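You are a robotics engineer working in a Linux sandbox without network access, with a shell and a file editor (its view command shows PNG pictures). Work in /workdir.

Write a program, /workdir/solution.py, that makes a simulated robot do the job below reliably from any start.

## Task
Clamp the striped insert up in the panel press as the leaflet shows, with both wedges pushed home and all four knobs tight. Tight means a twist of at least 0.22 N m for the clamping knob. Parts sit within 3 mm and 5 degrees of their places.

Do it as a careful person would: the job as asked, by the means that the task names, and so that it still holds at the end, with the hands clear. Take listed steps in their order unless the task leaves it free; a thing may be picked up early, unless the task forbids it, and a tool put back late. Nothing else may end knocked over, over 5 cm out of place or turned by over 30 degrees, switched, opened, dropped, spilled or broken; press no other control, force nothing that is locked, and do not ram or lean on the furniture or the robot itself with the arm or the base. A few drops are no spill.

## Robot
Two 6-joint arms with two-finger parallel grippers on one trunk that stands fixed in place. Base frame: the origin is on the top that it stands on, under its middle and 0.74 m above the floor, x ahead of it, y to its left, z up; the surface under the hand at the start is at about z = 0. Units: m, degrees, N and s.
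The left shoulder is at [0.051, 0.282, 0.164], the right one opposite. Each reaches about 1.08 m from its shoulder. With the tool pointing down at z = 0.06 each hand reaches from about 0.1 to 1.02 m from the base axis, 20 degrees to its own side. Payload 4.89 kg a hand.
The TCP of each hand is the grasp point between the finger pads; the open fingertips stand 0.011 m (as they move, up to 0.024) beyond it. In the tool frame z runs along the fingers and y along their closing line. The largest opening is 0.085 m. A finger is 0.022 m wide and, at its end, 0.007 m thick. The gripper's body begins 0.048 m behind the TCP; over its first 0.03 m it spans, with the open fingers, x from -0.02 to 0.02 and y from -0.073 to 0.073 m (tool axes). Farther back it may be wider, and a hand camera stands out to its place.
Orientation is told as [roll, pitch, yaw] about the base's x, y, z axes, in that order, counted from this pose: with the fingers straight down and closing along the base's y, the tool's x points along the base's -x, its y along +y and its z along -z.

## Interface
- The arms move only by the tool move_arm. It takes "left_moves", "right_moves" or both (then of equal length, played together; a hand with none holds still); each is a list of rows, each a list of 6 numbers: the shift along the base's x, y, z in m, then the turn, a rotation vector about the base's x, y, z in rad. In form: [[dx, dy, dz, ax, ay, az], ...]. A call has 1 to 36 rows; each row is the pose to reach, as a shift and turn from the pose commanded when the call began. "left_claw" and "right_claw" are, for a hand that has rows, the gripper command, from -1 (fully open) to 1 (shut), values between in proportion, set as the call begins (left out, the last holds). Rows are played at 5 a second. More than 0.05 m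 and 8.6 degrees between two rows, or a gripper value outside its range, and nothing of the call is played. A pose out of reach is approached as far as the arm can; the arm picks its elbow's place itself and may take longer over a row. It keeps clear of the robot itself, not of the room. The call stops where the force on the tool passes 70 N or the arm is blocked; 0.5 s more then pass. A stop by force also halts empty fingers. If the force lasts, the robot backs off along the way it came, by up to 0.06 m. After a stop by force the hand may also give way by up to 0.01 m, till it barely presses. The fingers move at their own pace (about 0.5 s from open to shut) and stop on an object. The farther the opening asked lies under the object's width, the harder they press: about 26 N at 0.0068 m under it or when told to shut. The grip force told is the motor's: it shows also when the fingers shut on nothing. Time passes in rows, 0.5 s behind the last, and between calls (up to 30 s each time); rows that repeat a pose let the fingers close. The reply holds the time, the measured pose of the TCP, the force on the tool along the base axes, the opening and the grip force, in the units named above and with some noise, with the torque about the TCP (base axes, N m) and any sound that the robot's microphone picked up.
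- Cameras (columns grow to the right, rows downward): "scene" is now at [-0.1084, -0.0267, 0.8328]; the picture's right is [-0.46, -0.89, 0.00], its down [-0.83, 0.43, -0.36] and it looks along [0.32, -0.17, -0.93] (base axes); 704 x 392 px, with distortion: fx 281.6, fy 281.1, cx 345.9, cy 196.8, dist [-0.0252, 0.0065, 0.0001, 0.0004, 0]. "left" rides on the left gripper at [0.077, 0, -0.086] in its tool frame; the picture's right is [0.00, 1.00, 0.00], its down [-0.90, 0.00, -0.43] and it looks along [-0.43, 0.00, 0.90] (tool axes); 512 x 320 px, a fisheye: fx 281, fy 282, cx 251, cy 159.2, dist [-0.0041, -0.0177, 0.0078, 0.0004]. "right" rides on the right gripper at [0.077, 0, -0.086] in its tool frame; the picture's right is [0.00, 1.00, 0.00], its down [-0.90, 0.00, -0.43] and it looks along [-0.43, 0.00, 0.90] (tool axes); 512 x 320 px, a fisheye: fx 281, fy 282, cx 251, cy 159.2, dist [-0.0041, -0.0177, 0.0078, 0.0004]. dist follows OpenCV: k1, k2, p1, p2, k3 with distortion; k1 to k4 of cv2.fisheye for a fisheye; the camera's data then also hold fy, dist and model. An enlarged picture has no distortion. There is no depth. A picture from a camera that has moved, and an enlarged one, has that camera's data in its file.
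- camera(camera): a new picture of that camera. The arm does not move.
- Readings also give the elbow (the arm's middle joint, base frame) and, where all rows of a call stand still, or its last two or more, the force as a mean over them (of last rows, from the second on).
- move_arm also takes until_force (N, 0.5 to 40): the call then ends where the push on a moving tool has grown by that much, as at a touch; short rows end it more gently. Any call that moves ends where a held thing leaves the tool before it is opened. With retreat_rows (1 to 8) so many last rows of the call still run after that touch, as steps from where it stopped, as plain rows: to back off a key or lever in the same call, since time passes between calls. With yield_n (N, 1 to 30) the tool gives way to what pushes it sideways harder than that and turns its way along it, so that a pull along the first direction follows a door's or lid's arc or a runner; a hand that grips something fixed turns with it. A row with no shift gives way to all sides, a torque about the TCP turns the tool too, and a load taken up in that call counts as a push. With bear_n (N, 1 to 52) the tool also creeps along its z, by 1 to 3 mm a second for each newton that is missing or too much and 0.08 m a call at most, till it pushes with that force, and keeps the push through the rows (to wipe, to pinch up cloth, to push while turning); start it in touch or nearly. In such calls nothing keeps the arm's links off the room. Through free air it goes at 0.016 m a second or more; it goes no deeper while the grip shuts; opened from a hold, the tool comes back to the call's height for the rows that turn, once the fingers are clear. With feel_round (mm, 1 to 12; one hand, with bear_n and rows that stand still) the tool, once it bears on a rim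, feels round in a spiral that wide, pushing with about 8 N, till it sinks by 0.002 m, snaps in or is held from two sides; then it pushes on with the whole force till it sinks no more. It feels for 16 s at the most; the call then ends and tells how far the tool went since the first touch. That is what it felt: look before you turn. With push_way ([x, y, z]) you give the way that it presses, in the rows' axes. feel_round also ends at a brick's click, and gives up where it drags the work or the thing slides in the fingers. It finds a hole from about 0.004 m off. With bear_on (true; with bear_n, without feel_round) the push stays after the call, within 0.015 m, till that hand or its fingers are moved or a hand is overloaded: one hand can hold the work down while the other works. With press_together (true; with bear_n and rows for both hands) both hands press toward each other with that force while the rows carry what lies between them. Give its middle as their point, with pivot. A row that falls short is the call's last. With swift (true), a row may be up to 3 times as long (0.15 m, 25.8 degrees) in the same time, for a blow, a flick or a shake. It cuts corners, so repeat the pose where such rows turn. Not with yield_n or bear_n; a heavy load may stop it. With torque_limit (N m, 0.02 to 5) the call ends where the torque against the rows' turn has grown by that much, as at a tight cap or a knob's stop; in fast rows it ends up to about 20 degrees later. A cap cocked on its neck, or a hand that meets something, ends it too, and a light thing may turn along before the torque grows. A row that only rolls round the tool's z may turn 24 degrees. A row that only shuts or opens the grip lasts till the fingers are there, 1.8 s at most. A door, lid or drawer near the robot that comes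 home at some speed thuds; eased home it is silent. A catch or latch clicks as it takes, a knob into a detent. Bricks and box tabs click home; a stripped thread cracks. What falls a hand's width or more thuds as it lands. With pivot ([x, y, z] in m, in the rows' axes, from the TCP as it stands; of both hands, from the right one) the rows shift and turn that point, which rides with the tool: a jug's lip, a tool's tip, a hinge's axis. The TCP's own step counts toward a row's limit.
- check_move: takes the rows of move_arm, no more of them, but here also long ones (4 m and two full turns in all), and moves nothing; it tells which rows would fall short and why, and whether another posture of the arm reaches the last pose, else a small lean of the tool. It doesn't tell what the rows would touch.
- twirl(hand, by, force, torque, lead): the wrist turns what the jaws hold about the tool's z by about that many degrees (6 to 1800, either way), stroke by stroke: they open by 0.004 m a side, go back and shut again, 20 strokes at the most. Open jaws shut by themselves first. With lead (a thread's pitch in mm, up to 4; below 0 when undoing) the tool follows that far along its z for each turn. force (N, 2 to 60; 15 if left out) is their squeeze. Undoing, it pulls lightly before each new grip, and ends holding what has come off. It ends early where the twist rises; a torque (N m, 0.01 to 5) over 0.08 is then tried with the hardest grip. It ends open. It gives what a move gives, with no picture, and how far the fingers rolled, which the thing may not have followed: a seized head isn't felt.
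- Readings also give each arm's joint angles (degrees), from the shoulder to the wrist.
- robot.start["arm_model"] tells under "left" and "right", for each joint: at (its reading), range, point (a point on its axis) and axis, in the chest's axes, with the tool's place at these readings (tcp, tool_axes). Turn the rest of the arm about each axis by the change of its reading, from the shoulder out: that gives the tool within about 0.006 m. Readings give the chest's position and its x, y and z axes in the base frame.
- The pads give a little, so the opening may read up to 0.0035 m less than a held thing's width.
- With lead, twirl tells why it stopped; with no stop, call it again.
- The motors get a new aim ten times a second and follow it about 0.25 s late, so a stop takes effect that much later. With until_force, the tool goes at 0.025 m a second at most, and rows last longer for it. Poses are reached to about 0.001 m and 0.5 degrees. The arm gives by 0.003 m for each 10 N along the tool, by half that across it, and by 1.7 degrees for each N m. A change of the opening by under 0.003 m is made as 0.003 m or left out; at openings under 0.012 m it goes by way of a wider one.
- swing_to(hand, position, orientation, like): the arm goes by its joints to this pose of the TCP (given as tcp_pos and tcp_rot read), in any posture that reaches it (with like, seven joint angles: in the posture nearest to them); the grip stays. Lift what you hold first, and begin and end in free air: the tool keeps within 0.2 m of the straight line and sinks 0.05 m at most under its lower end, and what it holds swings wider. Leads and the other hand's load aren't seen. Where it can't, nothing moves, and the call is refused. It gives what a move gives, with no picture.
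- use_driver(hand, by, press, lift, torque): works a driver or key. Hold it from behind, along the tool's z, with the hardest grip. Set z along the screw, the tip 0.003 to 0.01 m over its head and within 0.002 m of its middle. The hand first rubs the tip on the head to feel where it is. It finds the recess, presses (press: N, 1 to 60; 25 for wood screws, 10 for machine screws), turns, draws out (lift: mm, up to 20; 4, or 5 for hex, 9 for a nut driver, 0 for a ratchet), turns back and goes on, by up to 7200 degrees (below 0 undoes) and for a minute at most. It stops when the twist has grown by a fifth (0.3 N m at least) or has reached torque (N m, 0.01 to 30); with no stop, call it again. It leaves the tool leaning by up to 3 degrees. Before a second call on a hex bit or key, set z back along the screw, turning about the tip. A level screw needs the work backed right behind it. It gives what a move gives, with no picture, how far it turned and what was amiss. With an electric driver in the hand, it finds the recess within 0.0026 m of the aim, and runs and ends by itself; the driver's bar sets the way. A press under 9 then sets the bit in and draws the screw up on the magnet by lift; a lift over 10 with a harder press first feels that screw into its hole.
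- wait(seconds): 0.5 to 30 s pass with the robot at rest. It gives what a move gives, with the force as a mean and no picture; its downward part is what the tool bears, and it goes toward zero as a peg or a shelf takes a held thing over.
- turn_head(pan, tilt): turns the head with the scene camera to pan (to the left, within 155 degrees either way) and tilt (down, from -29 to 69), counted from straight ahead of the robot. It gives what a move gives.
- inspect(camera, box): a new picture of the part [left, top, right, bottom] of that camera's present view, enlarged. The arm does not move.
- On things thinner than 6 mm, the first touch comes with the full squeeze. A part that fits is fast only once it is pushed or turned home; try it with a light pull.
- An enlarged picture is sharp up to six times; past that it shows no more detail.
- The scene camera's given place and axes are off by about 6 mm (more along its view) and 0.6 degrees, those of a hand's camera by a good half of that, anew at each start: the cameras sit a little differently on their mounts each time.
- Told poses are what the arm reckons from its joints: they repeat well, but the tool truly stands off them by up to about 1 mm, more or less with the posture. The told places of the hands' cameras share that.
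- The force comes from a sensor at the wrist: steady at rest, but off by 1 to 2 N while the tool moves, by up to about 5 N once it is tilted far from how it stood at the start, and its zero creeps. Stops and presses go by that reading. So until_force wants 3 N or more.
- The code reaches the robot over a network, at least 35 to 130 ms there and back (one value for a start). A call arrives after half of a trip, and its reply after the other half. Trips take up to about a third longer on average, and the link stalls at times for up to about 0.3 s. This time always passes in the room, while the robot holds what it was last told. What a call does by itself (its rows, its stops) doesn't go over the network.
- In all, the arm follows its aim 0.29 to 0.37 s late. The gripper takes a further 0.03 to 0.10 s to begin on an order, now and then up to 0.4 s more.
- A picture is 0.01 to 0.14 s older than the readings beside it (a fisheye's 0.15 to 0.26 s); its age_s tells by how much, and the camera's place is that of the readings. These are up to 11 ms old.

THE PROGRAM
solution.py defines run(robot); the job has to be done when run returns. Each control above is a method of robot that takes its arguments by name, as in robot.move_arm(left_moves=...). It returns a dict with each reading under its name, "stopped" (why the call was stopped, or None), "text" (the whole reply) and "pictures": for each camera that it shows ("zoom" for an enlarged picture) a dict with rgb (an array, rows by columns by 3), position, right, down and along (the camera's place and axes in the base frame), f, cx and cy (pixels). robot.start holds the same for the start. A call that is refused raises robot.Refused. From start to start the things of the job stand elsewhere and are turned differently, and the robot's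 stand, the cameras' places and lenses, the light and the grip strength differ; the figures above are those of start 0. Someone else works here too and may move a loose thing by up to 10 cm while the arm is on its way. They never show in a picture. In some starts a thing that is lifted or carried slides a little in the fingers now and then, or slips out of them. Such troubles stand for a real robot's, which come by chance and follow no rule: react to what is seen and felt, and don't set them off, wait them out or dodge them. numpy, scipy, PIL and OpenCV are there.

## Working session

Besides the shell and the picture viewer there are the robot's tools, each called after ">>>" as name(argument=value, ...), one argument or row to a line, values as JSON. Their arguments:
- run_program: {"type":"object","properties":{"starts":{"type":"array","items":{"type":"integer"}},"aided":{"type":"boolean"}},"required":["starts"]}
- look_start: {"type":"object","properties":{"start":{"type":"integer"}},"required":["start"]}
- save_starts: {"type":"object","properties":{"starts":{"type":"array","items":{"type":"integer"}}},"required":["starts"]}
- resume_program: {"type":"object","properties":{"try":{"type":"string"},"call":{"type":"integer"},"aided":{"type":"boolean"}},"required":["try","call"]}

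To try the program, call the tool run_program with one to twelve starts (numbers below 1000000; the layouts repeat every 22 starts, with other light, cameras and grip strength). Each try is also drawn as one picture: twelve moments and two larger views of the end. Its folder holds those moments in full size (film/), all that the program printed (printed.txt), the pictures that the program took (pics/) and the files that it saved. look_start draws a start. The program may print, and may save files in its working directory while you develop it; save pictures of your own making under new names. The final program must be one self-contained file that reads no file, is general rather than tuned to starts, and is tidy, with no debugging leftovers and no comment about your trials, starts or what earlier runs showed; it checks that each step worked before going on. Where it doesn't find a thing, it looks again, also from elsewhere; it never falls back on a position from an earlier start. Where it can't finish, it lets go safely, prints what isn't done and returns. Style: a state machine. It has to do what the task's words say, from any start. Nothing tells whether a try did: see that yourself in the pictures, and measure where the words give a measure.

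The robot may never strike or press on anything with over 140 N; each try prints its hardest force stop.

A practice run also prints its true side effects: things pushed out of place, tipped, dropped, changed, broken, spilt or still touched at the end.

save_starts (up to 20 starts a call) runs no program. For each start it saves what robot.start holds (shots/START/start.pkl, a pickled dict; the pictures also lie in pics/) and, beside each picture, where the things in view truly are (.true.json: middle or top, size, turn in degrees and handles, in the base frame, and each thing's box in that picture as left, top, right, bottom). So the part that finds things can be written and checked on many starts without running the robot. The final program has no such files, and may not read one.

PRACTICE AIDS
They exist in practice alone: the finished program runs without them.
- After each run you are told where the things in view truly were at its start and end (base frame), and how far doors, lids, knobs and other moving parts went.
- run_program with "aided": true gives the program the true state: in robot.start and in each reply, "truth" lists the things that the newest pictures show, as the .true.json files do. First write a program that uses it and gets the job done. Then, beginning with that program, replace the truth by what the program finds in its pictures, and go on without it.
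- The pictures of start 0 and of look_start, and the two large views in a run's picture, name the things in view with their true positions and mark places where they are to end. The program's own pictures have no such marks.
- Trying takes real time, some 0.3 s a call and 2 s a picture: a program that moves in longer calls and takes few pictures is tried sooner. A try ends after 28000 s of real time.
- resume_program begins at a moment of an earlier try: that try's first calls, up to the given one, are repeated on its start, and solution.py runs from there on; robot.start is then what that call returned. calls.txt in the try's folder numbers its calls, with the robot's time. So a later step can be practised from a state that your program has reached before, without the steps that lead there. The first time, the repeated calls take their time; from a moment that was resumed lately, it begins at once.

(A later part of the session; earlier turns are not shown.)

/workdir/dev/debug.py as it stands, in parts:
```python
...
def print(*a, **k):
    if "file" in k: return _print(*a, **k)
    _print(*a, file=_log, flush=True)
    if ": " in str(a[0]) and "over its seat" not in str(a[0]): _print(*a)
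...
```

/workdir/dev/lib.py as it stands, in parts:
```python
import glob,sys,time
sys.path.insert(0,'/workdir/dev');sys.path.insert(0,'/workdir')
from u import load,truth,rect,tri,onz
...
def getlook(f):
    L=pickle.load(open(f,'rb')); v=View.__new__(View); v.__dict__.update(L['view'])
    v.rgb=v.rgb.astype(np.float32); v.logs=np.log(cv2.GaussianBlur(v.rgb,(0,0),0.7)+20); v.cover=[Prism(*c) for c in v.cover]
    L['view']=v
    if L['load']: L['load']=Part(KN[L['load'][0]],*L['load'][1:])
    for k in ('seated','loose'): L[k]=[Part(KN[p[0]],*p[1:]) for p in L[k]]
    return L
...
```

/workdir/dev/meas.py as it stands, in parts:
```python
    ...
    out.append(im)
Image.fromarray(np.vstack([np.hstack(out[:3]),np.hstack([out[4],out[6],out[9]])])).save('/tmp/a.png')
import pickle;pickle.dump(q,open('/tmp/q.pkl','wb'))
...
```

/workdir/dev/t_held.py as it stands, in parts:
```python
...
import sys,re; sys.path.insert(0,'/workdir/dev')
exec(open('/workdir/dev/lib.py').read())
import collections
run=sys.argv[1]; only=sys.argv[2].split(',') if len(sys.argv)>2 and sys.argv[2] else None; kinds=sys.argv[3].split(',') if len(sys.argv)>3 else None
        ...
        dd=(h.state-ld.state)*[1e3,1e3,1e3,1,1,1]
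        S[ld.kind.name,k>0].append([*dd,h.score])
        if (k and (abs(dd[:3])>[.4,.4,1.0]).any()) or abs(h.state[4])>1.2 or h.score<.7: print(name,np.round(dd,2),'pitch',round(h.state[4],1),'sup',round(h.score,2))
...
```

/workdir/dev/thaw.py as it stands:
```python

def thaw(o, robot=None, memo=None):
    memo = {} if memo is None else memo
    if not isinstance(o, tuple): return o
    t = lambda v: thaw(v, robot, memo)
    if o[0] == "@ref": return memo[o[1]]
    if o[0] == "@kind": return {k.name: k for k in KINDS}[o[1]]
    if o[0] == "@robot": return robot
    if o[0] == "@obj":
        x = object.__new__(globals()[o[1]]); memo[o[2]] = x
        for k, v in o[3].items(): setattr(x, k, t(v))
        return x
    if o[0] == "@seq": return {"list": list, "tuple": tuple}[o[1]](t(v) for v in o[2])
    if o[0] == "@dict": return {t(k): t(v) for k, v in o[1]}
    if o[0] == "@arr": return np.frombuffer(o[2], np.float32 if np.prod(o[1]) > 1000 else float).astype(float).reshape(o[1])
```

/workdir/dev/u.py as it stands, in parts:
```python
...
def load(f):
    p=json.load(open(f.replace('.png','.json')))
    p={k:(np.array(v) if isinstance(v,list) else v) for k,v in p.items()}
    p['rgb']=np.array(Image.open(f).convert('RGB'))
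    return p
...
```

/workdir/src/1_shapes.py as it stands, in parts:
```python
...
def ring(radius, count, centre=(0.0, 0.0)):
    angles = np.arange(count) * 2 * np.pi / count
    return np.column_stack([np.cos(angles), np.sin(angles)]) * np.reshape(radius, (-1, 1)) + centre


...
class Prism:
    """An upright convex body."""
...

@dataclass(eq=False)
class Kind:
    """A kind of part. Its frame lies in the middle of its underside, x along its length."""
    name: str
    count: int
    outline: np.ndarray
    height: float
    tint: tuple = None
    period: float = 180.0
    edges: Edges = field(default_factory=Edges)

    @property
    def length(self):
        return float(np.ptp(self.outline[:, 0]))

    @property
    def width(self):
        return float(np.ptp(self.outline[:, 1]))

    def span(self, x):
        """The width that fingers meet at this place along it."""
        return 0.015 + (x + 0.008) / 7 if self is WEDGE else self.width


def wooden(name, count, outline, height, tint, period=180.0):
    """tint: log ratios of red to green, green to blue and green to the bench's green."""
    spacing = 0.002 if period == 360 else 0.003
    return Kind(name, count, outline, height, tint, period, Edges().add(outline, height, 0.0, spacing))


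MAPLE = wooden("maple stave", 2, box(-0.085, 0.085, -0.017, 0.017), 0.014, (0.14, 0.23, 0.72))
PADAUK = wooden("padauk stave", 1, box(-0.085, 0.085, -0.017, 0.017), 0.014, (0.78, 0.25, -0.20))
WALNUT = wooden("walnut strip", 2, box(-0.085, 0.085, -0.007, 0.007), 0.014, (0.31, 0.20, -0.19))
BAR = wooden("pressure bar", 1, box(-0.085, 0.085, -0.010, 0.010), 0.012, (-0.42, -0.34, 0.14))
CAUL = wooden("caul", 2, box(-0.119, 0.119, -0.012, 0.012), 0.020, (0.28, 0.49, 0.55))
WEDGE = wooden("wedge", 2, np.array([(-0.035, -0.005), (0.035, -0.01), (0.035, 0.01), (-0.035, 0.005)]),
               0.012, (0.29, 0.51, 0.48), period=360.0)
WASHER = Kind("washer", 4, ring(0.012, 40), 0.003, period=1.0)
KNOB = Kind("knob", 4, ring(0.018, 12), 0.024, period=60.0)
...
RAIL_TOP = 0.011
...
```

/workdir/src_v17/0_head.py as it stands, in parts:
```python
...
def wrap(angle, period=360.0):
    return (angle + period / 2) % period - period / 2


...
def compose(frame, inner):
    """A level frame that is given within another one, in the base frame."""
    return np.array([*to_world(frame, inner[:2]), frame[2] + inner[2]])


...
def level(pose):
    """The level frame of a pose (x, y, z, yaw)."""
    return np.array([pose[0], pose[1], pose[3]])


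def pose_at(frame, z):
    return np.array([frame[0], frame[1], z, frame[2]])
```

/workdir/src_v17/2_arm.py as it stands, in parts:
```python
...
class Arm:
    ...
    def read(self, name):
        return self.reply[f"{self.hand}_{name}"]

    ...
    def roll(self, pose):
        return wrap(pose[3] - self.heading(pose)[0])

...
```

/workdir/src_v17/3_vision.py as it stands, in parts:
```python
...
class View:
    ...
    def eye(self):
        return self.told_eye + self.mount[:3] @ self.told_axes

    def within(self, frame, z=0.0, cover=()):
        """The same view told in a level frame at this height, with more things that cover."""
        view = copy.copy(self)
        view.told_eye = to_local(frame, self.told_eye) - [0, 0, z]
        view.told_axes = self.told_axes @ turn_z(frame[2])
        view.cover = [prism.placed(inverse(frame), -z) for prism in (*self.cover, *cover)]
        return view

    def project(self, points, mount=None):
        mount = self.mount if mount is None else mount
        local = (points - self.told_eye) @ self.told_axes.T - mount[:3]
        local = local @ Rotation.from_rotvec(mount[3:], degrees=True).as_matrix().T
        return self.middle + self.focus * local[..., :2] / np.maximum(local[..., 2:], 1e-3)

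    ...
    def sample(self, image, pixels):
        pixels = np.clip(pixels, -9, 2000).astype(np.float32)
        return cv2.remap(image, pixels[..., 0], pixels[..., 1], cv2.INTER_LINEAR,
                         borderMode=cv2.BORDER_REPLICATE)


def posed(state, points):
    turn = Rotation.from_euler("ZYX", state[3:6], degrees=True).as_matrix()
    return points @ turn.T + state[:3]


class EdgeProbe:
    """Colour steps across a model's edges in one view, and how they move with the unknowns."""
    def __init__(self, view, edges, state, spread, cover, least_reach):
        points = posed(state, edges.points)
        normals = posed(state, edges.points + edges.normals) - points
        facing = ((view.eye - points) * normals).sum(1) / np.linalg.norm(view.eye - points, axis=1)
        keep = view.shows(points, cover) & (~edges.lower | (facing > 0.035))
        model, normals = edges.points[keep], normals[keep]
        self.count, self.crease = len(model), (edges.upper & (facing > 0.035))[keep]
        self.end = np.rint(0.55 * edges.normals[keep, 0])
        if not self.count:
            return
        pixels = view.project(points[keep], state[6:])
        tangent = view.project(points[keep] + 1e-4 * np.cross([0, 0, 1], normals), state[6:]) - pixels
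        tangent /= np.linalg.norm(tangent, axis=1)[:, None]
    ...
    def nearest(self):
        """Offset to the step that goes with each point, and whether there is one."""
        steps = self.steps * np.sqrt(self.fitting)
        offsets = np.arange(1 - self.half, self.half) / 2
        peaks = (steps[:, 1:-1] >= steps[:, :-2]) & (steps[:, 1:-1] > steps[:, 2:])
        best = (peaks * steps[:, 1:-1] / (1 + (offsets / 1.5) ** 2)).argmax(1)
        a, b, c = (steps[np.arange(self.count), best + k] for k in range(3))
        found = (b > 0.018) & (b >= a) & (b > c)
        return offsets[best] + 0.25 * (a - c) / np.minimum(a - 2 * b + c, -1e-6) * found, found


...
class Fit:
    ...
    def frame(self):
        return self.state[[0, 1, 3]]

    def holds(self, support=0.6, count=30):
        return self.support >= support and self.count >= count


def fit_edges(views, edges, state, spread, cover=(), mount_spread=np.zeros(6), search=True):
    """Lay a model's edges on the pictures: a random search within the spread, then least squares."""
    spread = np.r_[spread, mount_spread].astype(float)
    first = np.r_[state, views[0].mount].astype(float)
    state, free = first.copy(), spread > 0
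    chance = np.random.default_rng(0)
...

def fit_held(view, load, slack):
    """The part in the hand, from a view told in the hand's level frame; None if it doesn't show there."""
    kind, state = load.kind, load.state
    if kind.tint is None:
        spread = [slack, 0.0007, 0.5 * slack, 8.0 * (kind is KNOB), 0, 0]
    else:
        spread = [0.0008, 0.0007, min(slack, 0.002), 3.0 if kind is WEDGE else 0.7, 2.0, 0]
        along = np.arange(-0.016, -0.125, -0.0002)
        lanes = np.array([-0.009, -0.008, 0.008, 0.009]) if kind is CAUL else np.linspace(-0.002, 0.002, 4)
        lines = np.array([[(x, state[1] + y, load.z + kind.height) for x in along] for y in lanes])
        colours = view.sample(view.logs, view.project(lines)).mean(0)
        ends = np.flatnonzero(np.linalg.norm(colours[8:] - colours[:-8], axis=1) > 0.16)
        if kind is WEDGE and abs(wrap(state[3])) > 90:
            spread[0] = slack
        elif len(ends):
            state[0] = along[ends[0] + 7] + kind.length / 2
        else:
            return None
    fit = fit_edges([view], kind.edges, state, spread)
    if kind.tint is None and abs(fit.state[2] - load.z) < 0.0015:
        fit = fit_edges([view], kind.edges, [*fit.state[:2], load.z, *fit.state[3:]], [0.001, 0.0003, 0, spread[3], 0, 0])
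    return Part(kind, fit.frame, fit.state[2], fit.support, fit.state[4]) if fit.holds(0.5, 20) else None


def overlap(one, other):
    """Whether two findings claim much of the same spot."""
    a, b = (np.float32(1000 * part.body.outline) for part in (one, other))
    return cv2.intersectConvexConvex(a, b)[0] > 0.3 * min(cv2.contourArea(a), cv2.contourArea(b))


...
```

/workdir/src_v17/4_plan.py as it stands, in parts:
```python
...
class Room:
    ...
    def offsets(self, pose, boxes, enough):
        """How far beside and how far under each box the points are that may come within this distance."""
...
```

```bash
cd /workdir && python3 - <<'E'
import re
def sub(path, old, new, n=1):
    s=open(path).read(); assert s.count(old)>=1, (path, old[:60]); open(path,'w').write(s.replace(old,new,n))
# ---- shapes
sub('src/0_head.py','''def pose_at(frame, z):
    return np.array([frame[0], frame[1], z, frame[2]])
''','''def pose_at(frame, z):
    return np.array([frame[0], frame[1], z, frame[2]])


def posed(state, points):
    """Points of a body at x, y, z, yaw, pitch and roll."""
    turn = Rotation.from_euler("ZYX", state[3:6], degrees=True).as_matrix()
    return points @ turn.T + state[:3]
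''')
sub('src/3_vision.py','''def posed(state, points):
    turn = Rotation.from_euler("ZYX", state[3:6], degrees=True).as_matrix()
    return points @ turn.T + state[:3]


''','')
s=open('src/1_shapes.py').read()
i=s.index('@dataclass(eq=False)\nclass Part:')
s=s[:i]+'''@dataclass(eq=False)
class Part:
    """A part: the level frame (x, y, yaw) and the height of the middle of its underside, and its pitch and roll."""
    kind: Kind
    frame: np.ndarray
    z: float = 0.0
    score: float = 0.0
    tilt: tuple = (0.0, 0.0)

    @property
    def body(self):
        outline = ring(self.kind.length / 2, 12) if self.kind.tint is None else self.kind.outline
        swing = abs(outline @ np.sin(np.radians(self.tilt)) * 1.0).max() if any(self.tilt) else 0.0
        return Prism(outline, -swing, self.kind.height + swing).placed(self.frame, self.z)

    @property
    def state(self):
        return np.array([self.frame[0], self.frame[1], self.z, self.frame[2], *self.tilt])

    @property
    def astray(self):
        """Whether it lies on something other than the bench or the rail."""
        return any(self.tilt) or self.z > RAIL_TOP + 0.001

    def placed(self, frame, lift=0.0):
        return Part(self.kind, compose(frame, self.frame), self.z + lift, self.score, self.tilt)

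    def distance(self, point):
        return float(np.hypot(self.frame[0] - point[0], self.frame[1] - point[1]))


'''
s=s.replace("abs(outline @ np.sin(np.radians(self.tilt)) * 1.0).max() if any(self.tilt) else 0.0","abs(outline @ np.sin(np.radians(self.tilt))).max()")
open('src/1_shapes.py','w').write(s)
# ---- vision
s=open('src/3_vision.py').read()
i=s.index('def fit_held'); j=s.index('def overlap')
s=s[:i]+'''def end_guesses(view, load):
    """Where along the hand the load may be, by the first step of colour on the way out to its near end."""
    kind, top = load.kind, load.z + load.kind.height
    along = np.arange(-0.016, -0.125, -0.0002)
    lanes = np.array([-0.009, -0.008, 0.008, 0.009]) if kind is CAUL else np.linspace(-0.002, 0.002, 4)
    lines = np.array([[(x, load.frame[1] + y, top) for x in along] for y in lanes])
    colours = view.sample(view.logs, view.project(lines)).mean(0)
    steps = np.flatnonzero(np.linalg.norm(colours[8:] - colours[:-8], axis=1) > 0.16)
    if not len(steps):
        return []
    upper = along[steps[0] + 7]
    lower = upper + max(0.0, upper - view.eye[0]) * kind.height / (view.eye[2] - top)
    return [end + kind.length / 2 for end in {upper, lower}]


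def fit_held(view, load, slack):
    """The part in the hand, from a view told in the hand's level frame; None if it doesn't show there."""
    kind, state = load.kind, load.state
    turn = {WASHER: 0.0, KNOB: 8.0, WEDGE: 3.0}.get(kind, 0.7)
    tries = [(state, [min(slack, 0.001), 0.0005, 0.0003, turn, 0.5 * (kind.tint is not None), 0])]
    if kind.tint is None or (kind is WEDGE and abs(wrap(state[3])) > 90):
        tries += [(state, [slack, 0.0007, 0.5 * slack, turn, pitch, 0]) for pitch in (0.0, 8.0)]
    else:
        tries += [([x, *state[1:]], [0.0006, 0.0007, z, turn, pitch, 0])
                  for z, pitch in ((0.0015, 1.5), (0.003, 4.0)) for x in end_guesses(view, load)]
    fits = [fit_edges([view], kind.edges, start, spread) for start, spread in tries]
    most = max(fit.support * fit.count for fit in fits)
    fit = next(fit for fit in fits if fit.support * fit.count >= (0.9 if kind.tint is None else 0.985) * most)
    return fit.part(kind) if fit.holds(0.5 if kind.tint is None else 0.7, 20) else None


'''+s[j:]
s=s.replace('''    def holds(self, support=0.6, count=30):
        return self.support >= support and self.count >= count
''','''    def holds(self, support=0.6, count=30):
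        return self.support >= support and self.count >= count

    def part(self, kind):
        """The part that was fitted; its score tells how much of it is there."""
        in_sight = min(1.0, 3.5 * self.count / len(kind.edges.points))
        score = (0.7 * self.support + 0.3 * self.ends) * in_sight
        return Part(kind, self.frame, self.state[2], score, tuple(self.state[4:]))
''')
open('src/3_vision.py','w').write(s)
E
sed -i 's/return fit.part(kind) if fit.holds(0.5 if/FL.append((fits.index(fit) if 0 else [f is fit for f in fits].index(True),fit.support)); return fit.part(kind) if fit.holds(0.5 if/' src/3_vision.py
sed -i 's/^import collections/import collections; FL=[]/; s/S\[ld.kind.name,k>0\].append(\[\*dd,h.score\])/h.score=FL[-1][1]; name+=f" try{FL[-1][0]}"; S[ld.kind.name,k>0].append([*dd,h.score])/' dev/t_held.py
python3 dev/t_held.py 017
```

```text
0/127 padauk stave k1 try1 [-0.12 -0.06 -1.14 -0.02 -0.34  0.  ] pitch -0.1 sup 1.0
10/141 walnut strip k2 try0 [-0.48 -0.01 -0.04  0.01  0.09  0.  ] pitch 0.5 sup 1.0
10/172 maple stave k1 NONE
11/100 walnut strip k2 try1 [-0.68 -0.06 -0.28 -0.04 -0.12  0.  ] pitch 0.5 sup 1.0
12/83 walnut strip k1 try0 [-0.55  0.06 -0.09  0.09  0.24  0.  ] pitch 0.2 sup 1.0
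12/85 walnut strip k2 try0 [ 0.66  0.06 -0.06  0.04  0.08  0.  ] pitch 0.3 sup 0.98
12/162 maple stave k1 try3 [-0.12 -0.07 -4.05 -0.03 -2.19  0.  ] pitch -2.1 sup 1.0
12/164 maple stave k2 try0 [-0.02  0.02 -0.08  0.02 -0.08  0.  ] pitch -2.2 sup 1.0
17/72 maple stave k0 NONE
17/115 walnut strip k0 try3 [ 0.02  0.35 -1.64 -0.12 -1.27  0.  ] pitch -1.3 sup 1.0
17/154 padauk stave k1 try4 [ 1.4  -0.05 -3.72  0.19  1.73  0.  ] pitch 1.4 sup 0.93
17/156 padauk stave k2 try0 [-1.47  0.03 -0.03  0.02  0.05  0.  ] pitch 1.5 sup 0.85
17/185 padauk stave k2 try3 [-0.01 -0.   -1.19 -0.01  1.23  0.  ] pitch 0.8 sup 1.0
17/237 maple stave k1 try1 [-0.16  0.04 -1.76 -0.15 -1.11  0.  ] pitch -0.9 sup 1.0
17/283 pressure bar k1 try3 [-0.2  -0.15 -1.36 -0.03 -1.41  0.  ] pitch -1.4 sup 1.0
17/285 pressure bar k2 try0 [-0.05  0.01 -0.02  0.02 -0.1   0.  ] pitch -1.5 sup 0.96
17/347 wedge k1 try2 [ 2.75 -0.31 -0.54  0.57 -0.92  0.  ] pitch -0.8 sup 1.0
17/440 washer k2 try0 [ 0.1   0.01 -0.06  0.    0.    0.  ] pitch 0.0 sup 0.66
17/457 washer k1 try1 [ 0.12  0.05 -0.09  0.    0.    0.  ] pitch 0.0 sup 0.67
17/459 washer k2 try0 [-0.01 -0.02 -0.06  0.    0.    0.  ] pitch 0.0 sup 0.67
17/478 washer k2 try0 [-0.02  0.09  0.03  0.    0.    0.  ] pitch 0.0 sup 0.59
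3/59 maple stave k1 try1 [-0.16 -0.02 -2.23  0.01 -1.23  0.  ] pitch -1.1 sup 1.0
3/61 maple stave k2 try0 [-0.03  0.04 -0.14  0.01 -0.07  0.  ] pitch -1.2 sup 1.0
3/109 padauk stave k1 try1 [ 0.04  0.07 -1.03 -0.01  0.06  0.  ] pitch 0.3 sup 1.0
5/154 walnut strip k1 try0 [-0.49 -0.08 -0.06 -0.07  0.19  0.  ] pitch 0.1 sup 1.0
5/156 walnut strip k2 try0 [ 0.57 -0.02 -0.04 -0.    0.06  0.  ] pitch 0.2 sup 1.0
5/208 pressure bar k1 try2 [-0.54  0.07  0.01  0.08  0.68  0.  ] pitch 0.8 sup 0.89
5/375 washer k2 try0 [ 0.02  0.   -0.02  0.    0.    0.  ] pitch 0.0 sup 0.67
5/394 washer k2 try0 [ 0.06  0.03 -0.01  0.    0.    0.  ] pitch 0.0 sup 0.67
6/368 washer k2 try0 [ 0.03  0.13 -0.11  0.    0.    0.  ] pitch 0.0 sup 0.64
6/387 washer k2 try0 [0.03 0.26 0.05 0.   0.   0.  ] pitch 0.0 sup 0.7
6/406 washer k2 try0 [-0.01 -0.01 -0.07  0.    0.    0.  ] pitch 0.0 sup 0.7
7/87 walnut strip k1 try0 [-0.84  0.05 -0.11  0.07  0.31  0.  ] pitch 0.5 sup 1.0
7/89 walnut strip k2 try2 [ 0.76 -0.09 -1.   -0.06 -0.25  0.  ] pitch 0.2 sup 0.98
7/350 washer k2 try0 [ 0.06  0.07 -0.04  0.    0.    0.  ] pitch 0.0 sup 0.67
7/369 washer k2 try0 [-0.02  0.   -0.03  0.    0.    0.  ] pitch 0.0 sup 0.67
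8/352 caul k2 try2 [ 0.2  -0.05  1.02 -0.06 -0.73  0.  ] pitch -1.7 sup 0.81
9/81 maple stave k1 try0 [-0.44 -0.07 -0.04 -0.05  0.07  0.  ] pitch 0.1 sup 1.0
9/144 padauk stave k1 try1 [ 0.01 -0.01 -2.52  0.05 -1.11  0.  ] pitch -1.1 sup 1.0
9/146 padauk stave k2 try0 [-0.04  0.02 -0.09  0.   -0.17  0.  ] pitch -1.3 sup 1.0
9/375 washer k2 try2 [-0.39  0.08 -0.17  0.   -1.21  0.  ] pitch -1.2 sup 0.72
9/394 washer k2 try0 [ 0.05  0.02 -0.05  0.    0.    0.  ] pitch 0.0 sup 0.58
9/432 washer k2 try0 [ 0.02 -0.04 -0.06  0.    0.    0.  ] pitch 0.0 sup 0.67
('caul', False) 16 mad [0.32 0.18 0.05 0.11 0.21] sup [0.86 0.87 0.9 ]
('caul', True) 32 mad [0.12 0.05 0.05 0.05 0.14] sup [0.8  0.86 0.9 ]
('maple stave', False) 23 mad [0.44 0.28 0.04 0.15 0.08] sup [0.83 0.98 1.  ]
('maple stave', True) 42 mad [0.05 0.05 0.13 0.04 0.15] sup [0.84 0.98 1.  ]
('padauk stave', False) 12 mad [0.29 0.21 0.11 0.31 0.22] sup [0.9  0.97 1.  ]
('padauk stave', True) 24 mad [0.03 0.04 0.23 0.03 0.34] sup [0.85 0.97 1.  ]
('pressure bar', False) 10 mad [0.51 0.17 0.13 0.12 0.34] sup [0.88 0.92 1.  ]
('pressure bar', True) 18 mad [0.1  0.08 0.06 0.03 0.16] sup [0.89 0.94 1.  ]
('walnut strip', False) 25 mad [0.22 0.16 0.07 0.11 0.19] sup [0.96 0.98 1.  ]
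('walnut strip', True) 46 mad [0.1  0.04 0.1  0.05 0.23] sup [0.98 0.99 1.  ]
('washer', False) 32 mad [0.27 0.19 0.09 0.   0.  ] sup [0.84 0.92 0.98]
('washer', True) 64 mad [0.09 0.06 0.07 0.   0.  ] sup [0.58 0.67 0.77]
('wedge', False) 17 mad [0.59 0.59 0.08 0.8  0.24] sup [0.97 0.98 1.  ]
('wedge', True) 34 mad [0.05 0.03 0.05 0.06 0.11] sup [0.93 0.95 0.99]
0.11250925004031856
```

```bash
cd /workdir && python3 - <<'E'
def sub(path, old, new, n=1):
    s=open(path).read(); assert s.count(old)>=1, (path, old[:60]); open(path,'w').write(s.replace(old,new,n))
sub('src/3_vision.py','(facing > 0.035)','(facing > 0.012)',2)
sub('src/3_vision.py','''        found = (b > 0.018) & (b >= a) & (b > c)
''','''        found = (b > 0.018) & (b >= a) & (b > c) & (~self.crease | (abs(offsets[best]) < 1.2))
''')
E
python3 dev/t_held.py 017 "" maple,walnut,padauk,pressure,caul,wedge
```

```text
0/127 padauk stave k1 try3 [-0.15 -0.05 -1.4  -0.01 -0.55  0.  ] pitch -0.2 sup 1.0
0/189 maple stave k1 try4 [ 0.2   0.1  -1.12 -0.04 -0.3   0.  ] pitch 0.1 sup 1.0
1/65 maple stave k2 try1 [ 0.43 -0.17 -0.01  0.03  0.65  0.  ] pitch 1.7 sup 1.0
1/143 padauk stave k1 try0 [-0.56 -0.   -0.17  0.11  0.33  0.  ] pitch -0.1 sup 1.0
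10/172 maple stave k1 NONE
11/100 walnut strip k2 try4 [-0.59 -0.09 -0.7  -0.06  0.04  0.  ] pitch 0.6 sup 1.0
12/83 walnut strip k1 try0 [-0.55  0.06 -0.09  0.09  0.24  0.  ] pitch 0.2 sup 1.0
12/85 walnut strip k2 try0 [ 0.66  0.06 -0.06  0.04  0.08  0.  ] pitch 0.3 sup 0.98
12/137 walnut strip k1 try0 [-0.42  0.02 -0.09 -0.05  0.25  0.  ] pitch 0.1 sup 1.0
12/162 maple stave k1 try3 [-0.22 -0.06 -4.1  -0.03 -2.29  0.  ] pitch -2.1 sup 1.0
12/164 maple stave k2 try0 [-0.02  0.02 -0.08  0.02 -0.08  0.  ] pitch -2.2 sup 1.0
17/72 maple stave k0 NONE
17/115 walnut strip k0 try3 [ 0.02  0.35 -1.64 -0.12 -1.27  0.  ] pitch -1.3 sup 1.0
17/151 padauk stave k0 try4 [ 0.65  0.3   2.24 -0.23 -1.92  0.  ] pitch -1.9 sup 0.9
17/154 padauk stave k1 try3 [ 0.48 -0.07 -1.16  0.22 -0.44  0.  ] pitch -2.4 sup 0.72
17/156 padauk stave k2 try2 [ 0.06  0.16 -0.43  0.18 -0.1   0.  ] pitch -2.5 sup 0.77
17/185 padauk stave k2 try3 [ 0.82  0.01  1.79  0.01 -1.72  0.  ] pitch -2.2 sup 0.98
17/237 maple stave k1 try1 [-0.12  0.05 -1.74 -0.13 -1.06  0.  ] pitch -0.9 sup 1.0
17/283 pressure bar k1 try3 [-0.92 -0.12 -1.38 -0.01 -1.55  0.  ] pitch -0.9 sup 0.96
17/347 wedge k1 try2 [ 2.75 -0.31 -0.54  0.57 -0.92  0.  ] pitch -0.8 sup 1.0
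3/59 maple stave k1 try1 [-0.16 -0.01 -2.23  0.01 -1.23  0.  ] pitch -1.1 sup 1.0
3/61 maple stave k2 try0 [-0.03  0.04 -0.14  0.01 -0.07  0.  ] pitch -1.2 sup 1.0
3/109 padauk stave k1 try1 [ 0.02  0.06 -1.11 -0.01 -0.06  0.  ] pitch 0.3 sup 1.0
5/154 walnut strip k1 try0 [-0.49 -0.08 -0.06 -0.07  0.19  0.  ] pitch 0.1 sup 1.0
5/156 walnut strip k2 try0 [ 0.57 -0.02 -0.04 -0.    0.06  0.  ] pitch 0.2 sup 1.0
6/136 padauk stave k1 try3 [-0.08 -0.1  -1.26  0.02 -0.64  0.  ] pitch 0.3 sup 1.0
7/87 walnut strip k1 try0 [-0.84  0.05 -0.11  0.07  0.31  0.  ] pitch 0.5 sup 1.0
7/89 walnut strip k2 try2 [ 0.76 -0.1  -1.   -0.07 -0.25  0.  ] pitch 0.2 sup 0.98
8/329 caul k2 try3 [ 0.4  -0.06 -1.39 -0.06  0.81  0.  ] pitch 1.1 sup 0.86
8/352 caul k2 try2 [ 0.2  -0.05  1.02 -0.06 -0.73  0.  ] pitch -1.7 sup 0.81
9/144 padauk stave k1 try3 [-0.39  0.05 -3.98  0.11 -2.59  0.  ] pitch -1.6 sup 1.0
9/146 padauk stave k2 try0 [-0.    0.01 -0.01 -0.01 -0.07  0.  ] pitch -1.7 sup 1.0
9/241 pressure bar k0 try4 [1.39 0.06 2.45 0.16 3.17 0.  ] pitch 3.2 sup 1.0
9/244 pressure bar k1 try3 [-0.89  0.04 -3.14 -0.   -3.29  0.  ] pitch -0.1 sup 1.0
('caul', False) 16 mad [0.32 0.18 0.05 0.11 0.21] sup [0.78 0.86 0.9 ]
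('caul', True) 32 mad [0.13 0.06 0.05 0.05 0.14] sup [0.8  0.86 0.9 ]
('maple stave', False) 23 mad [0.47 0.28 0.04 0.16 0.13] sup [0.97 0.99 1.  ]
('maple stave', True) 42 mad [0.05 0.04 0.12 0.04 0.16] sup [0.97 0.98 1.  ]
('padauk stave', False) 12 mad [0.33 0.26 0.42 0.31 0.4 ] sup [0.9  0.95 1.  ]
('padauk stave', True) 24 mad [0.04 0.03 0.26 0.03 0.31] sup [0.72 0.97 1.  ]
('pressure bar', False) 10 mad [0.66 0.17 0.14 0.12 0.43] sup [0.96 1.   1.  ]
('pressure bar', True) 18 mad [0.14 0.07 0.12 0.03 0.16] sup [0.96 0.98 1.  ]
('walnut strip', False) 25 mad [0.24 0.16 0.15 0.11 0.28] sup [0.94 0.96 1.  ]
('walnut strip', True) 46 mad [0.09 0.04 0.12 0.05 0.23] sup [0.98 0.98 1.  ]
('wedge', False) 17 mad [0.59 0.59 0.07 0.8  0.24] sup [0.97 0.98 1.  ]
('wedge', True) 34 mad [0.05 0.03 0.04 0.06 0.1 ] sup [0.93 0.95 0.98]
0.14830431272817213
```

```bash
cd /workdir && cat > dev/v_held.py <<'E'
import sys; sys.path.insert(0,'/workdir/dev')
exec(open('/workdir/dev/lib.py').read()); FL=[]
ims=[]
for f in sys.argv[1:]:
    L=getlook(f'/workdir/runs/{f}.pkl'); ld=L['load']; v=L['view'].within(level(L['pose']),L['pose'][2])
    h=fit_held(v,ld,.006) or ld
    c=v.project(posed(h.state,np.array([[np.sign(np.cos(np.radians(h.frame[2])))*-h.kind.length/2,0,h.kind.height]])))[0]
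    K=4; M=np.float32([[K,0,160-K*(c[0]+(25 if h.kind.width>.02 else 0))],[0,K,130-K*c[1]]])
    im=np.clip(cv2.warpAffine(v.rgb,M,(320,300),flags=cv2.INTER_CUBIC)*1.3,0,255).astype(np.uint8)
    for p,lo in zip(v.project(posed(h.state,h.kind.edges.points)),h.kind.edges.lower):
        q=M@[*p,1]
        if abs(q).max()<999: cv2.circle(im,(int(round(q[0])),int(round(q[1]))),1,(255,0,255) if lo else (0,255,0),-1)
    cv2.putText(im,f[4:],(5,20),0,.5,(255,255,0),1); ims.append(im)
    print(f,h.state,round(h.score,2),v.focus,v.eye,L['pose'])
while len(ims)%4: ims.append(0*ims[0])
Image.fromarray(np.vstack([np.hstack(ims[i:i+4]) for i in range(0,len(ims),4)])).save('/tmp/a.png')
E
python3 dev/v_held.py 017_start12/look_{80,83,85} 017_start9/look_241 017_start7/look_{84,87,89} 017_start9/look_244 017_start17/look_{151,154,156,185}
```

```text
017_start12/look_80 [   0.0109    0.0004   -0.0287 -180.1518   -0.0291    0.    ] 0.66 510.1 [-0.0741 -0.0009  0.0846] [  0.3642  -0.2619   0.0488 -91.9   ]
017_start12/look_83 [   0.0103    0.0005   -0.0286 -180.0557    0.2759    0.    ] 0.66 512.5 [-0.074  -0.001   0.0847] [  0.3226  -0.0581   0.0789 -89.6   ]
017_start12/look_85 [   0.0109    0.0006   -0.0293 -180.0113    0.0398    0.    ] 0.61 519.7 [-0.074  -0.0011  0.0846] [  0.3233  -0.0581   0.0734 -89.6   ]
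017_start9/look_241 [   0.0124    0.0001   -0.0274 -179.8409    3.1663    0.    ] 0.77 515.6 [-0.0818  0.0023  0.0904] [  0.4599  -0.283    0.0495 -91.8   ]
017_start7/look_84 [   0.0109    0.0001   -0.0292 -179.9039    0.1878    0.    ] 0.69 508.7 [-0.0738  0.0004  0.0907] [  0.0928  -0.2203   0.0484 -69.1   ]
017_start7/look_87 [   0.01      0.0001   -0.0295 -179.8448    0.319     0.    ] 0.69 510.8 [-0.0741  0.0007  0.0905] [  0.3231  -0.1093   0.0794 -89.8   ]
017_start7/look_89 [   0.0108    0.0001   -0.0304 -179.8986    0.1094    0.    ] 0.69 518.1 [-0.0741  0.0007  0.0905] [  0.3231  -0.1101   0.0739 -89.8   ]
017_start9/look_244 [   0.0115    0.0001   -0.0307 -179.8499   -0.1779    0.    ] 0.78 518.5 [-0.0812  0.0024  0.0909] [  0.233   -0.108    0.0801 -90.4   ]
017_start17/look_151 [ 0.0117  0.0003 -0.0253 -0.2271 -1.924   0.    ] 0.74 495.4 [-0.0821  0.0021  0.0913] [ 0.4668 -0.1515  0.0472 90.7   ]
017_start17/look_154 [ 0.0121 -0.0004 -0.0276 -0.5961 -1.4116  0.    ] 0.7 496.0 [-0.0821  0.0021  0.0913] [ 0.3001 -0.1305  0.0768 90.7   ]
017_start17/look_156 [ 0.0121 -0.0004 -0.0278 -0.6277 -1.2335  0.    ] 0.62 503.3 [-0.0821  0.0021  0.0913] [ 0.299  -0.1317  0.0716 90.7   ]
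017_start17/look_185 [ 0.0118  0.0004 -0.029   0.0259  0.5472  0.    ] 0.82 503.5 [-0.082   0.0015  0.0914] [ 0.2988 -0.1316  0.0722 89.9   ]
```

View /tmp/a.png

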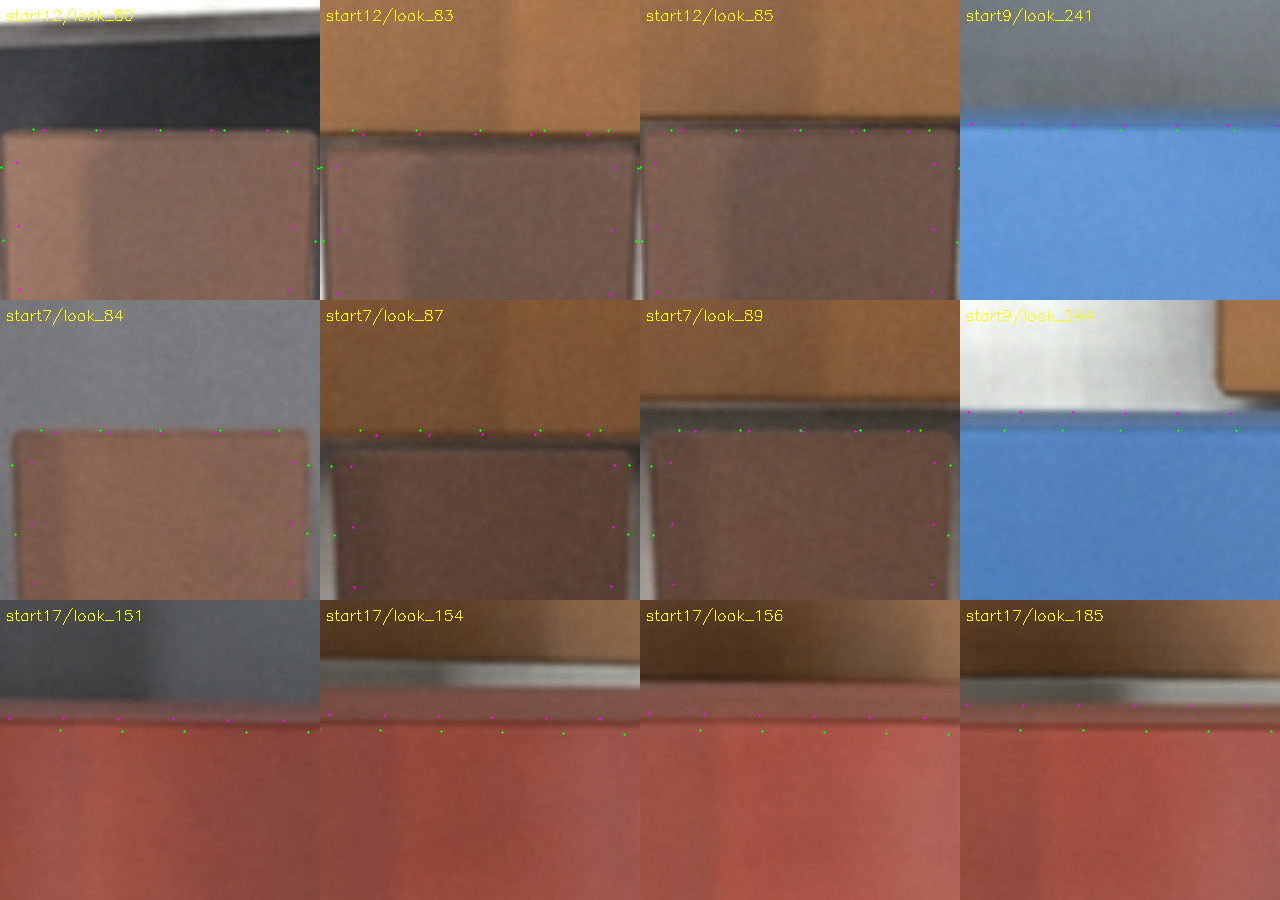

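```bash
cd /workdir && python3 - <<'E'
s=open('src/3_vision.py').read()
i=s.index('def fit_held'); j=s.index('def overlap')
s=s[:i]+'''def fit_held(view, load, slack):
    """The part in the hand, from a view told in the hand's level frame; None if it doesn't show there.

    Of fits that are about as good the one that strays least is taken. An end that was measured
    before keeps its place unless it has clearly slid, since the fence's edge may lie right behind it.
    """
    kind, state = load.kind, load.state
    turn = {WASHER: 0.0, KNOB: 8.0, WEDGE: 3.0}.get(kind, 0.7)
    if kind.tint is None or (kind is WEDGE and abs(wrap(state[3])) > 90):
        tries = [(state, [x, 0.0006, z, turn, pitch, 0])
                 for x, z, pitch in ((0.001, 0.0003, 0.0), (slack, 0.5 * slack, 0.0), (slack, 0.5 * slack, 8.0))]
    else:
        tries = [([x, *state[1:]], [0.0002, 0.0006, z, turn, pitch, 0])
                 for z, pitch in ((0.0007, 0.7), (0.003, 3.0)) for x in (state[0], *end_guesses(view, load))]
    fits = [fit_edges([view], kind.edges, start, spread) for start, spread in tries]
    most = max(fit.support * fit.count for fit in fits)
    fit = next(fit for fit in fits if fit.support * fit.count >= (0.9 if kind.tint is None else 0.97) * most)
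    if kind.length == BAR.length and load.score > 0 and abs(fit.state[0] - state[0]) < 0.001:
        fit.state[0] = state[0]
    FL.append(([f is fit for f in fits].index(True),fit.support))
    return fit.part(kind) if fit.holds(0.5 if kind.tint is None else 0.7, 20) else None


'''+s[j:]
open('src/3_vision.py','w').write(s)
E
python3 dev/t_held.py 017 "" maple,walnut,padauk,pressure,caul,wedge; python3 dev/v_held.py 017_start12/look_{80,83,85} 017_start9/look_241 017_start7/look_{84,87,89} 017_start9/look_244 017_start17/look_{151,154,156,185}
```

```text
0/303 caul k0 try2 [-0.14 -0.17  1.3   0.15 -1.21  0.  ] pitch -1.2 sup 0.9
1/65 maple stave k2 try4 [ 0.   -0.14  0.78  0.04  1.74  0.  ] pitch 2.1 sup 1.0
10/139 walnut strip k1 try3 [ 0.    0.02 -1.02  0.02 -0.58  0.  ] pitch -0.3 sup 1.0
10/172 maple stave k1 NONE
12/162 maple stave k1 try3 [ 0.   -0.11 -3.04 -0.08 -1.19  0.  ] pitch -1.1 sup 0.84
17/72 maple stave k0 NONE
17/154 padauk stave k1 try3 [ 0.   -0.02 -3.61  0.21  1.75  0.  ] pitch 1.5 sup 0.96
17/156 padauk stave k2 try0 [ 0.    0.03 -0.07  0.02  0.03  0.  ] pitch 1.5 sup 0.85
17/237 maple stave k1 try3 [ 0.    0.05 -1.73 -0.14 -1.    0.  ] pitch -1.1 sup 1.0
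17/347 wedge k1 try5 [ 2.7  -0.32 -0.56  0.56 -0.91  0.  ] pitch -1.1 sup 1.0
3/59 maple stave k1 try3 [ 0.   -0.01 -2.55  0.01 -1.42  0.  ] pitch -1.2 sup 1.0
3/61 maple stave k2 try0 [ 0.    0.04 -0.16  0.02 -0.04  0.  ] pitch -1.3 sup 1.0
5/81 walnut strip k0 try5 [ 0.25  0.36  0.3  -0.09  1.75  0.  ] pitch 1.7 sup 0.98
6/324 caul k0 try2 [-0.18 -0.01  2.03 -0.01 -1.61  0.  ] pitch -1.6 sup 0.94
6/328 caul k1 try0 [-0.1   0.01  0.08 -0.03  0.12  0.  ] pitch -1.5 sup 0.9
6/330 caul k2 try0 [-0.07  0.09 -0.04  0.06  0.03  0.  ] pitch -1.5 sup 0.9
8/350 caul k1 try1 [ 0.4  -0.2  -0.03 -0.08 -0.86  0.  ] pitch -1.2 sup 0.8
8/352 caul k2 try1 [ 0.12 -0.13  0.14 -0.11 -0.29  0.  ] pitch -1.5 sup 0.83
9/144 padauk stave k1 try3 [ 0.   -0.   -1.68  0.07 -0.1   0.  ] pitch 0.0 sup 0.82
9/327 caul k1 try0 [ 0.04 -0.03 -0.26 -0.01 -0.11  0.  ] pitch -1.3 sup 0.93
('caul', False) 16 mad [0.18 0.15 0.33 0.12 0.28] sup [0.78 0.86 0.9 ]
('caul', True) 32 mad [0.06 0.05 0.11 0.04 0.13] sup [0.76 0.86 0.91]
('maple stave', False) 23 mad [0.31 0.3  0.24 0.15 0.24] sup [0.97 1.   1.  ]
('maple stave', True) 42 mad [0.   0.05 0.19 0.04 0.14] sup [0.82 0.97 1.  ]
('padauk stave', False) 12 mad [0.3  0.18 0.28 0.3  0.24] sup [0.94 0.97 1.  ]
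('padauk stave', True) 24 mad [0.   0.03 0.39 0.05 0.15] sup [0.82 0.88 1.  ]
('pressure bar', False) 10 mad [0.34 0.18 0.31 0.11 0.52] sup [0.88 0.88 1.  ]
('pressure bar', True) 18 mad [0.   0.06 0.22 0.04 0.09] sup [0.88 0.95 1.  ]
('walnut strip', False) 25 mad [0.11 0.17 0.27 0.12 0.19] sup [0.88 0.95 1.  ]
('walnut strip', True) 46 mad [0.   0.05 0.32 0.05 0.15] sup [0.94 0.98 1.  ]
('wedge', False) 17 mad [0.32 0.62 0.36 0.79 0.3 ] sup [0.97 0.98 0.99]
('wedge', True) 34 mad [0.04 0.04 0.11 0.07 0.11] sup [0.93 0.95 0.99]
0.17796519903645563
017_start12/look_80 [   0.0109    0.0005   -0.0286 -180.1395    0.1102    0.    ] 0.66 510.1 [-0.0741 -0.0009  0.0846] [  0.3642  -0.2619   0.0488 -91.9   ]
017_start12/look_83 [   0.0109    0.0005   -0.0289 -180.0393    0.2401    0.    ] 0.61 512.5 [-0.074  -0.001   0.0847] [  0.3226  -0.0581   0.0789 -89.6   ]
017_start12/look_85 [   0.011     0.0006   -0.0293 -180.0137    0.1822    0.    ] 0.61 519.7 [-0.074  -0.0011  0.0846] [  0.3233  -0.0581   0.0734 -89.6   ]
017_start9/look_241 [   0.0116    0.       -0.0301 -179.8655    0.1544    0.    ] 0.58 515.6 [-0.0818  0.0023  0.0904] [  0.4599  -0.283    0.0495 -91.8   ]
017_start7/look_84 [   0.0109    0.0001   -0.0289 -179.9197    0.2823    0.    ] 0.68 508.7 [-0.0738  0.0004  0.0907] [  0.0928  -0.2203   0.0484 -69.1   ]
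017_start7/look_87 [   0.0108    0.0001   -0.0298 -179.8722    0.2942    0.    ] 0.68 510.8 [-0.0741  0.0007  0.0905] [  0.3231  -0.1093   0.0794 -89.8   ]
017_start7/look_89 [   0.01      0.0001   -0.0301 -179.8981    0.3073    0.    ] 0.69 518.1 [-0.0741  0.0007  0.0905] [  0.3231  -0.1101   0.0739 -89.8   ]
017_start9/look_244 [   0.0116    0.0001   -0.0302 -179.8606    0.207     0.    ] 0.77 518.5 [-0.0812  0.0024  0.0909] [  0.233   -0.108    0.0801 -90.4   ]
017_start17/look_151 [ 0.0108  0.0001 -0.0272 -0.3877 -0.251   0.    ] 0.85 495.4 [-0.0821  0.0021  0.0913] [ 0.4668 -0.1515  0.0472 90.7   ]
017_start17/look_154 [ 0.0106  0.0001 -0.031  -0.1566  1.665   0.    ] 0.84 496.0 [-0.0821  0.0021  0.0913] [ 0.3001 -0.1305  0.0768 90.7   ]
017_start17/look_156 [ 0.012  -0.0004 -0.0278 -0.6028 -1.1216  0.    ] 0.6 503.3 [-0.0821  0.0021  0.0913] [ 0.299  -0.1317  0.0716 90.7   ]
017_start17/look_185 [ 0.0117  0.0004 -0.0281  0.0021 -0.4075  0.    ] 0.84 503.5 [-0.082   0.0015  0.0914] [ 0.2988 -0.1316  0.0722 89.9   ]
```

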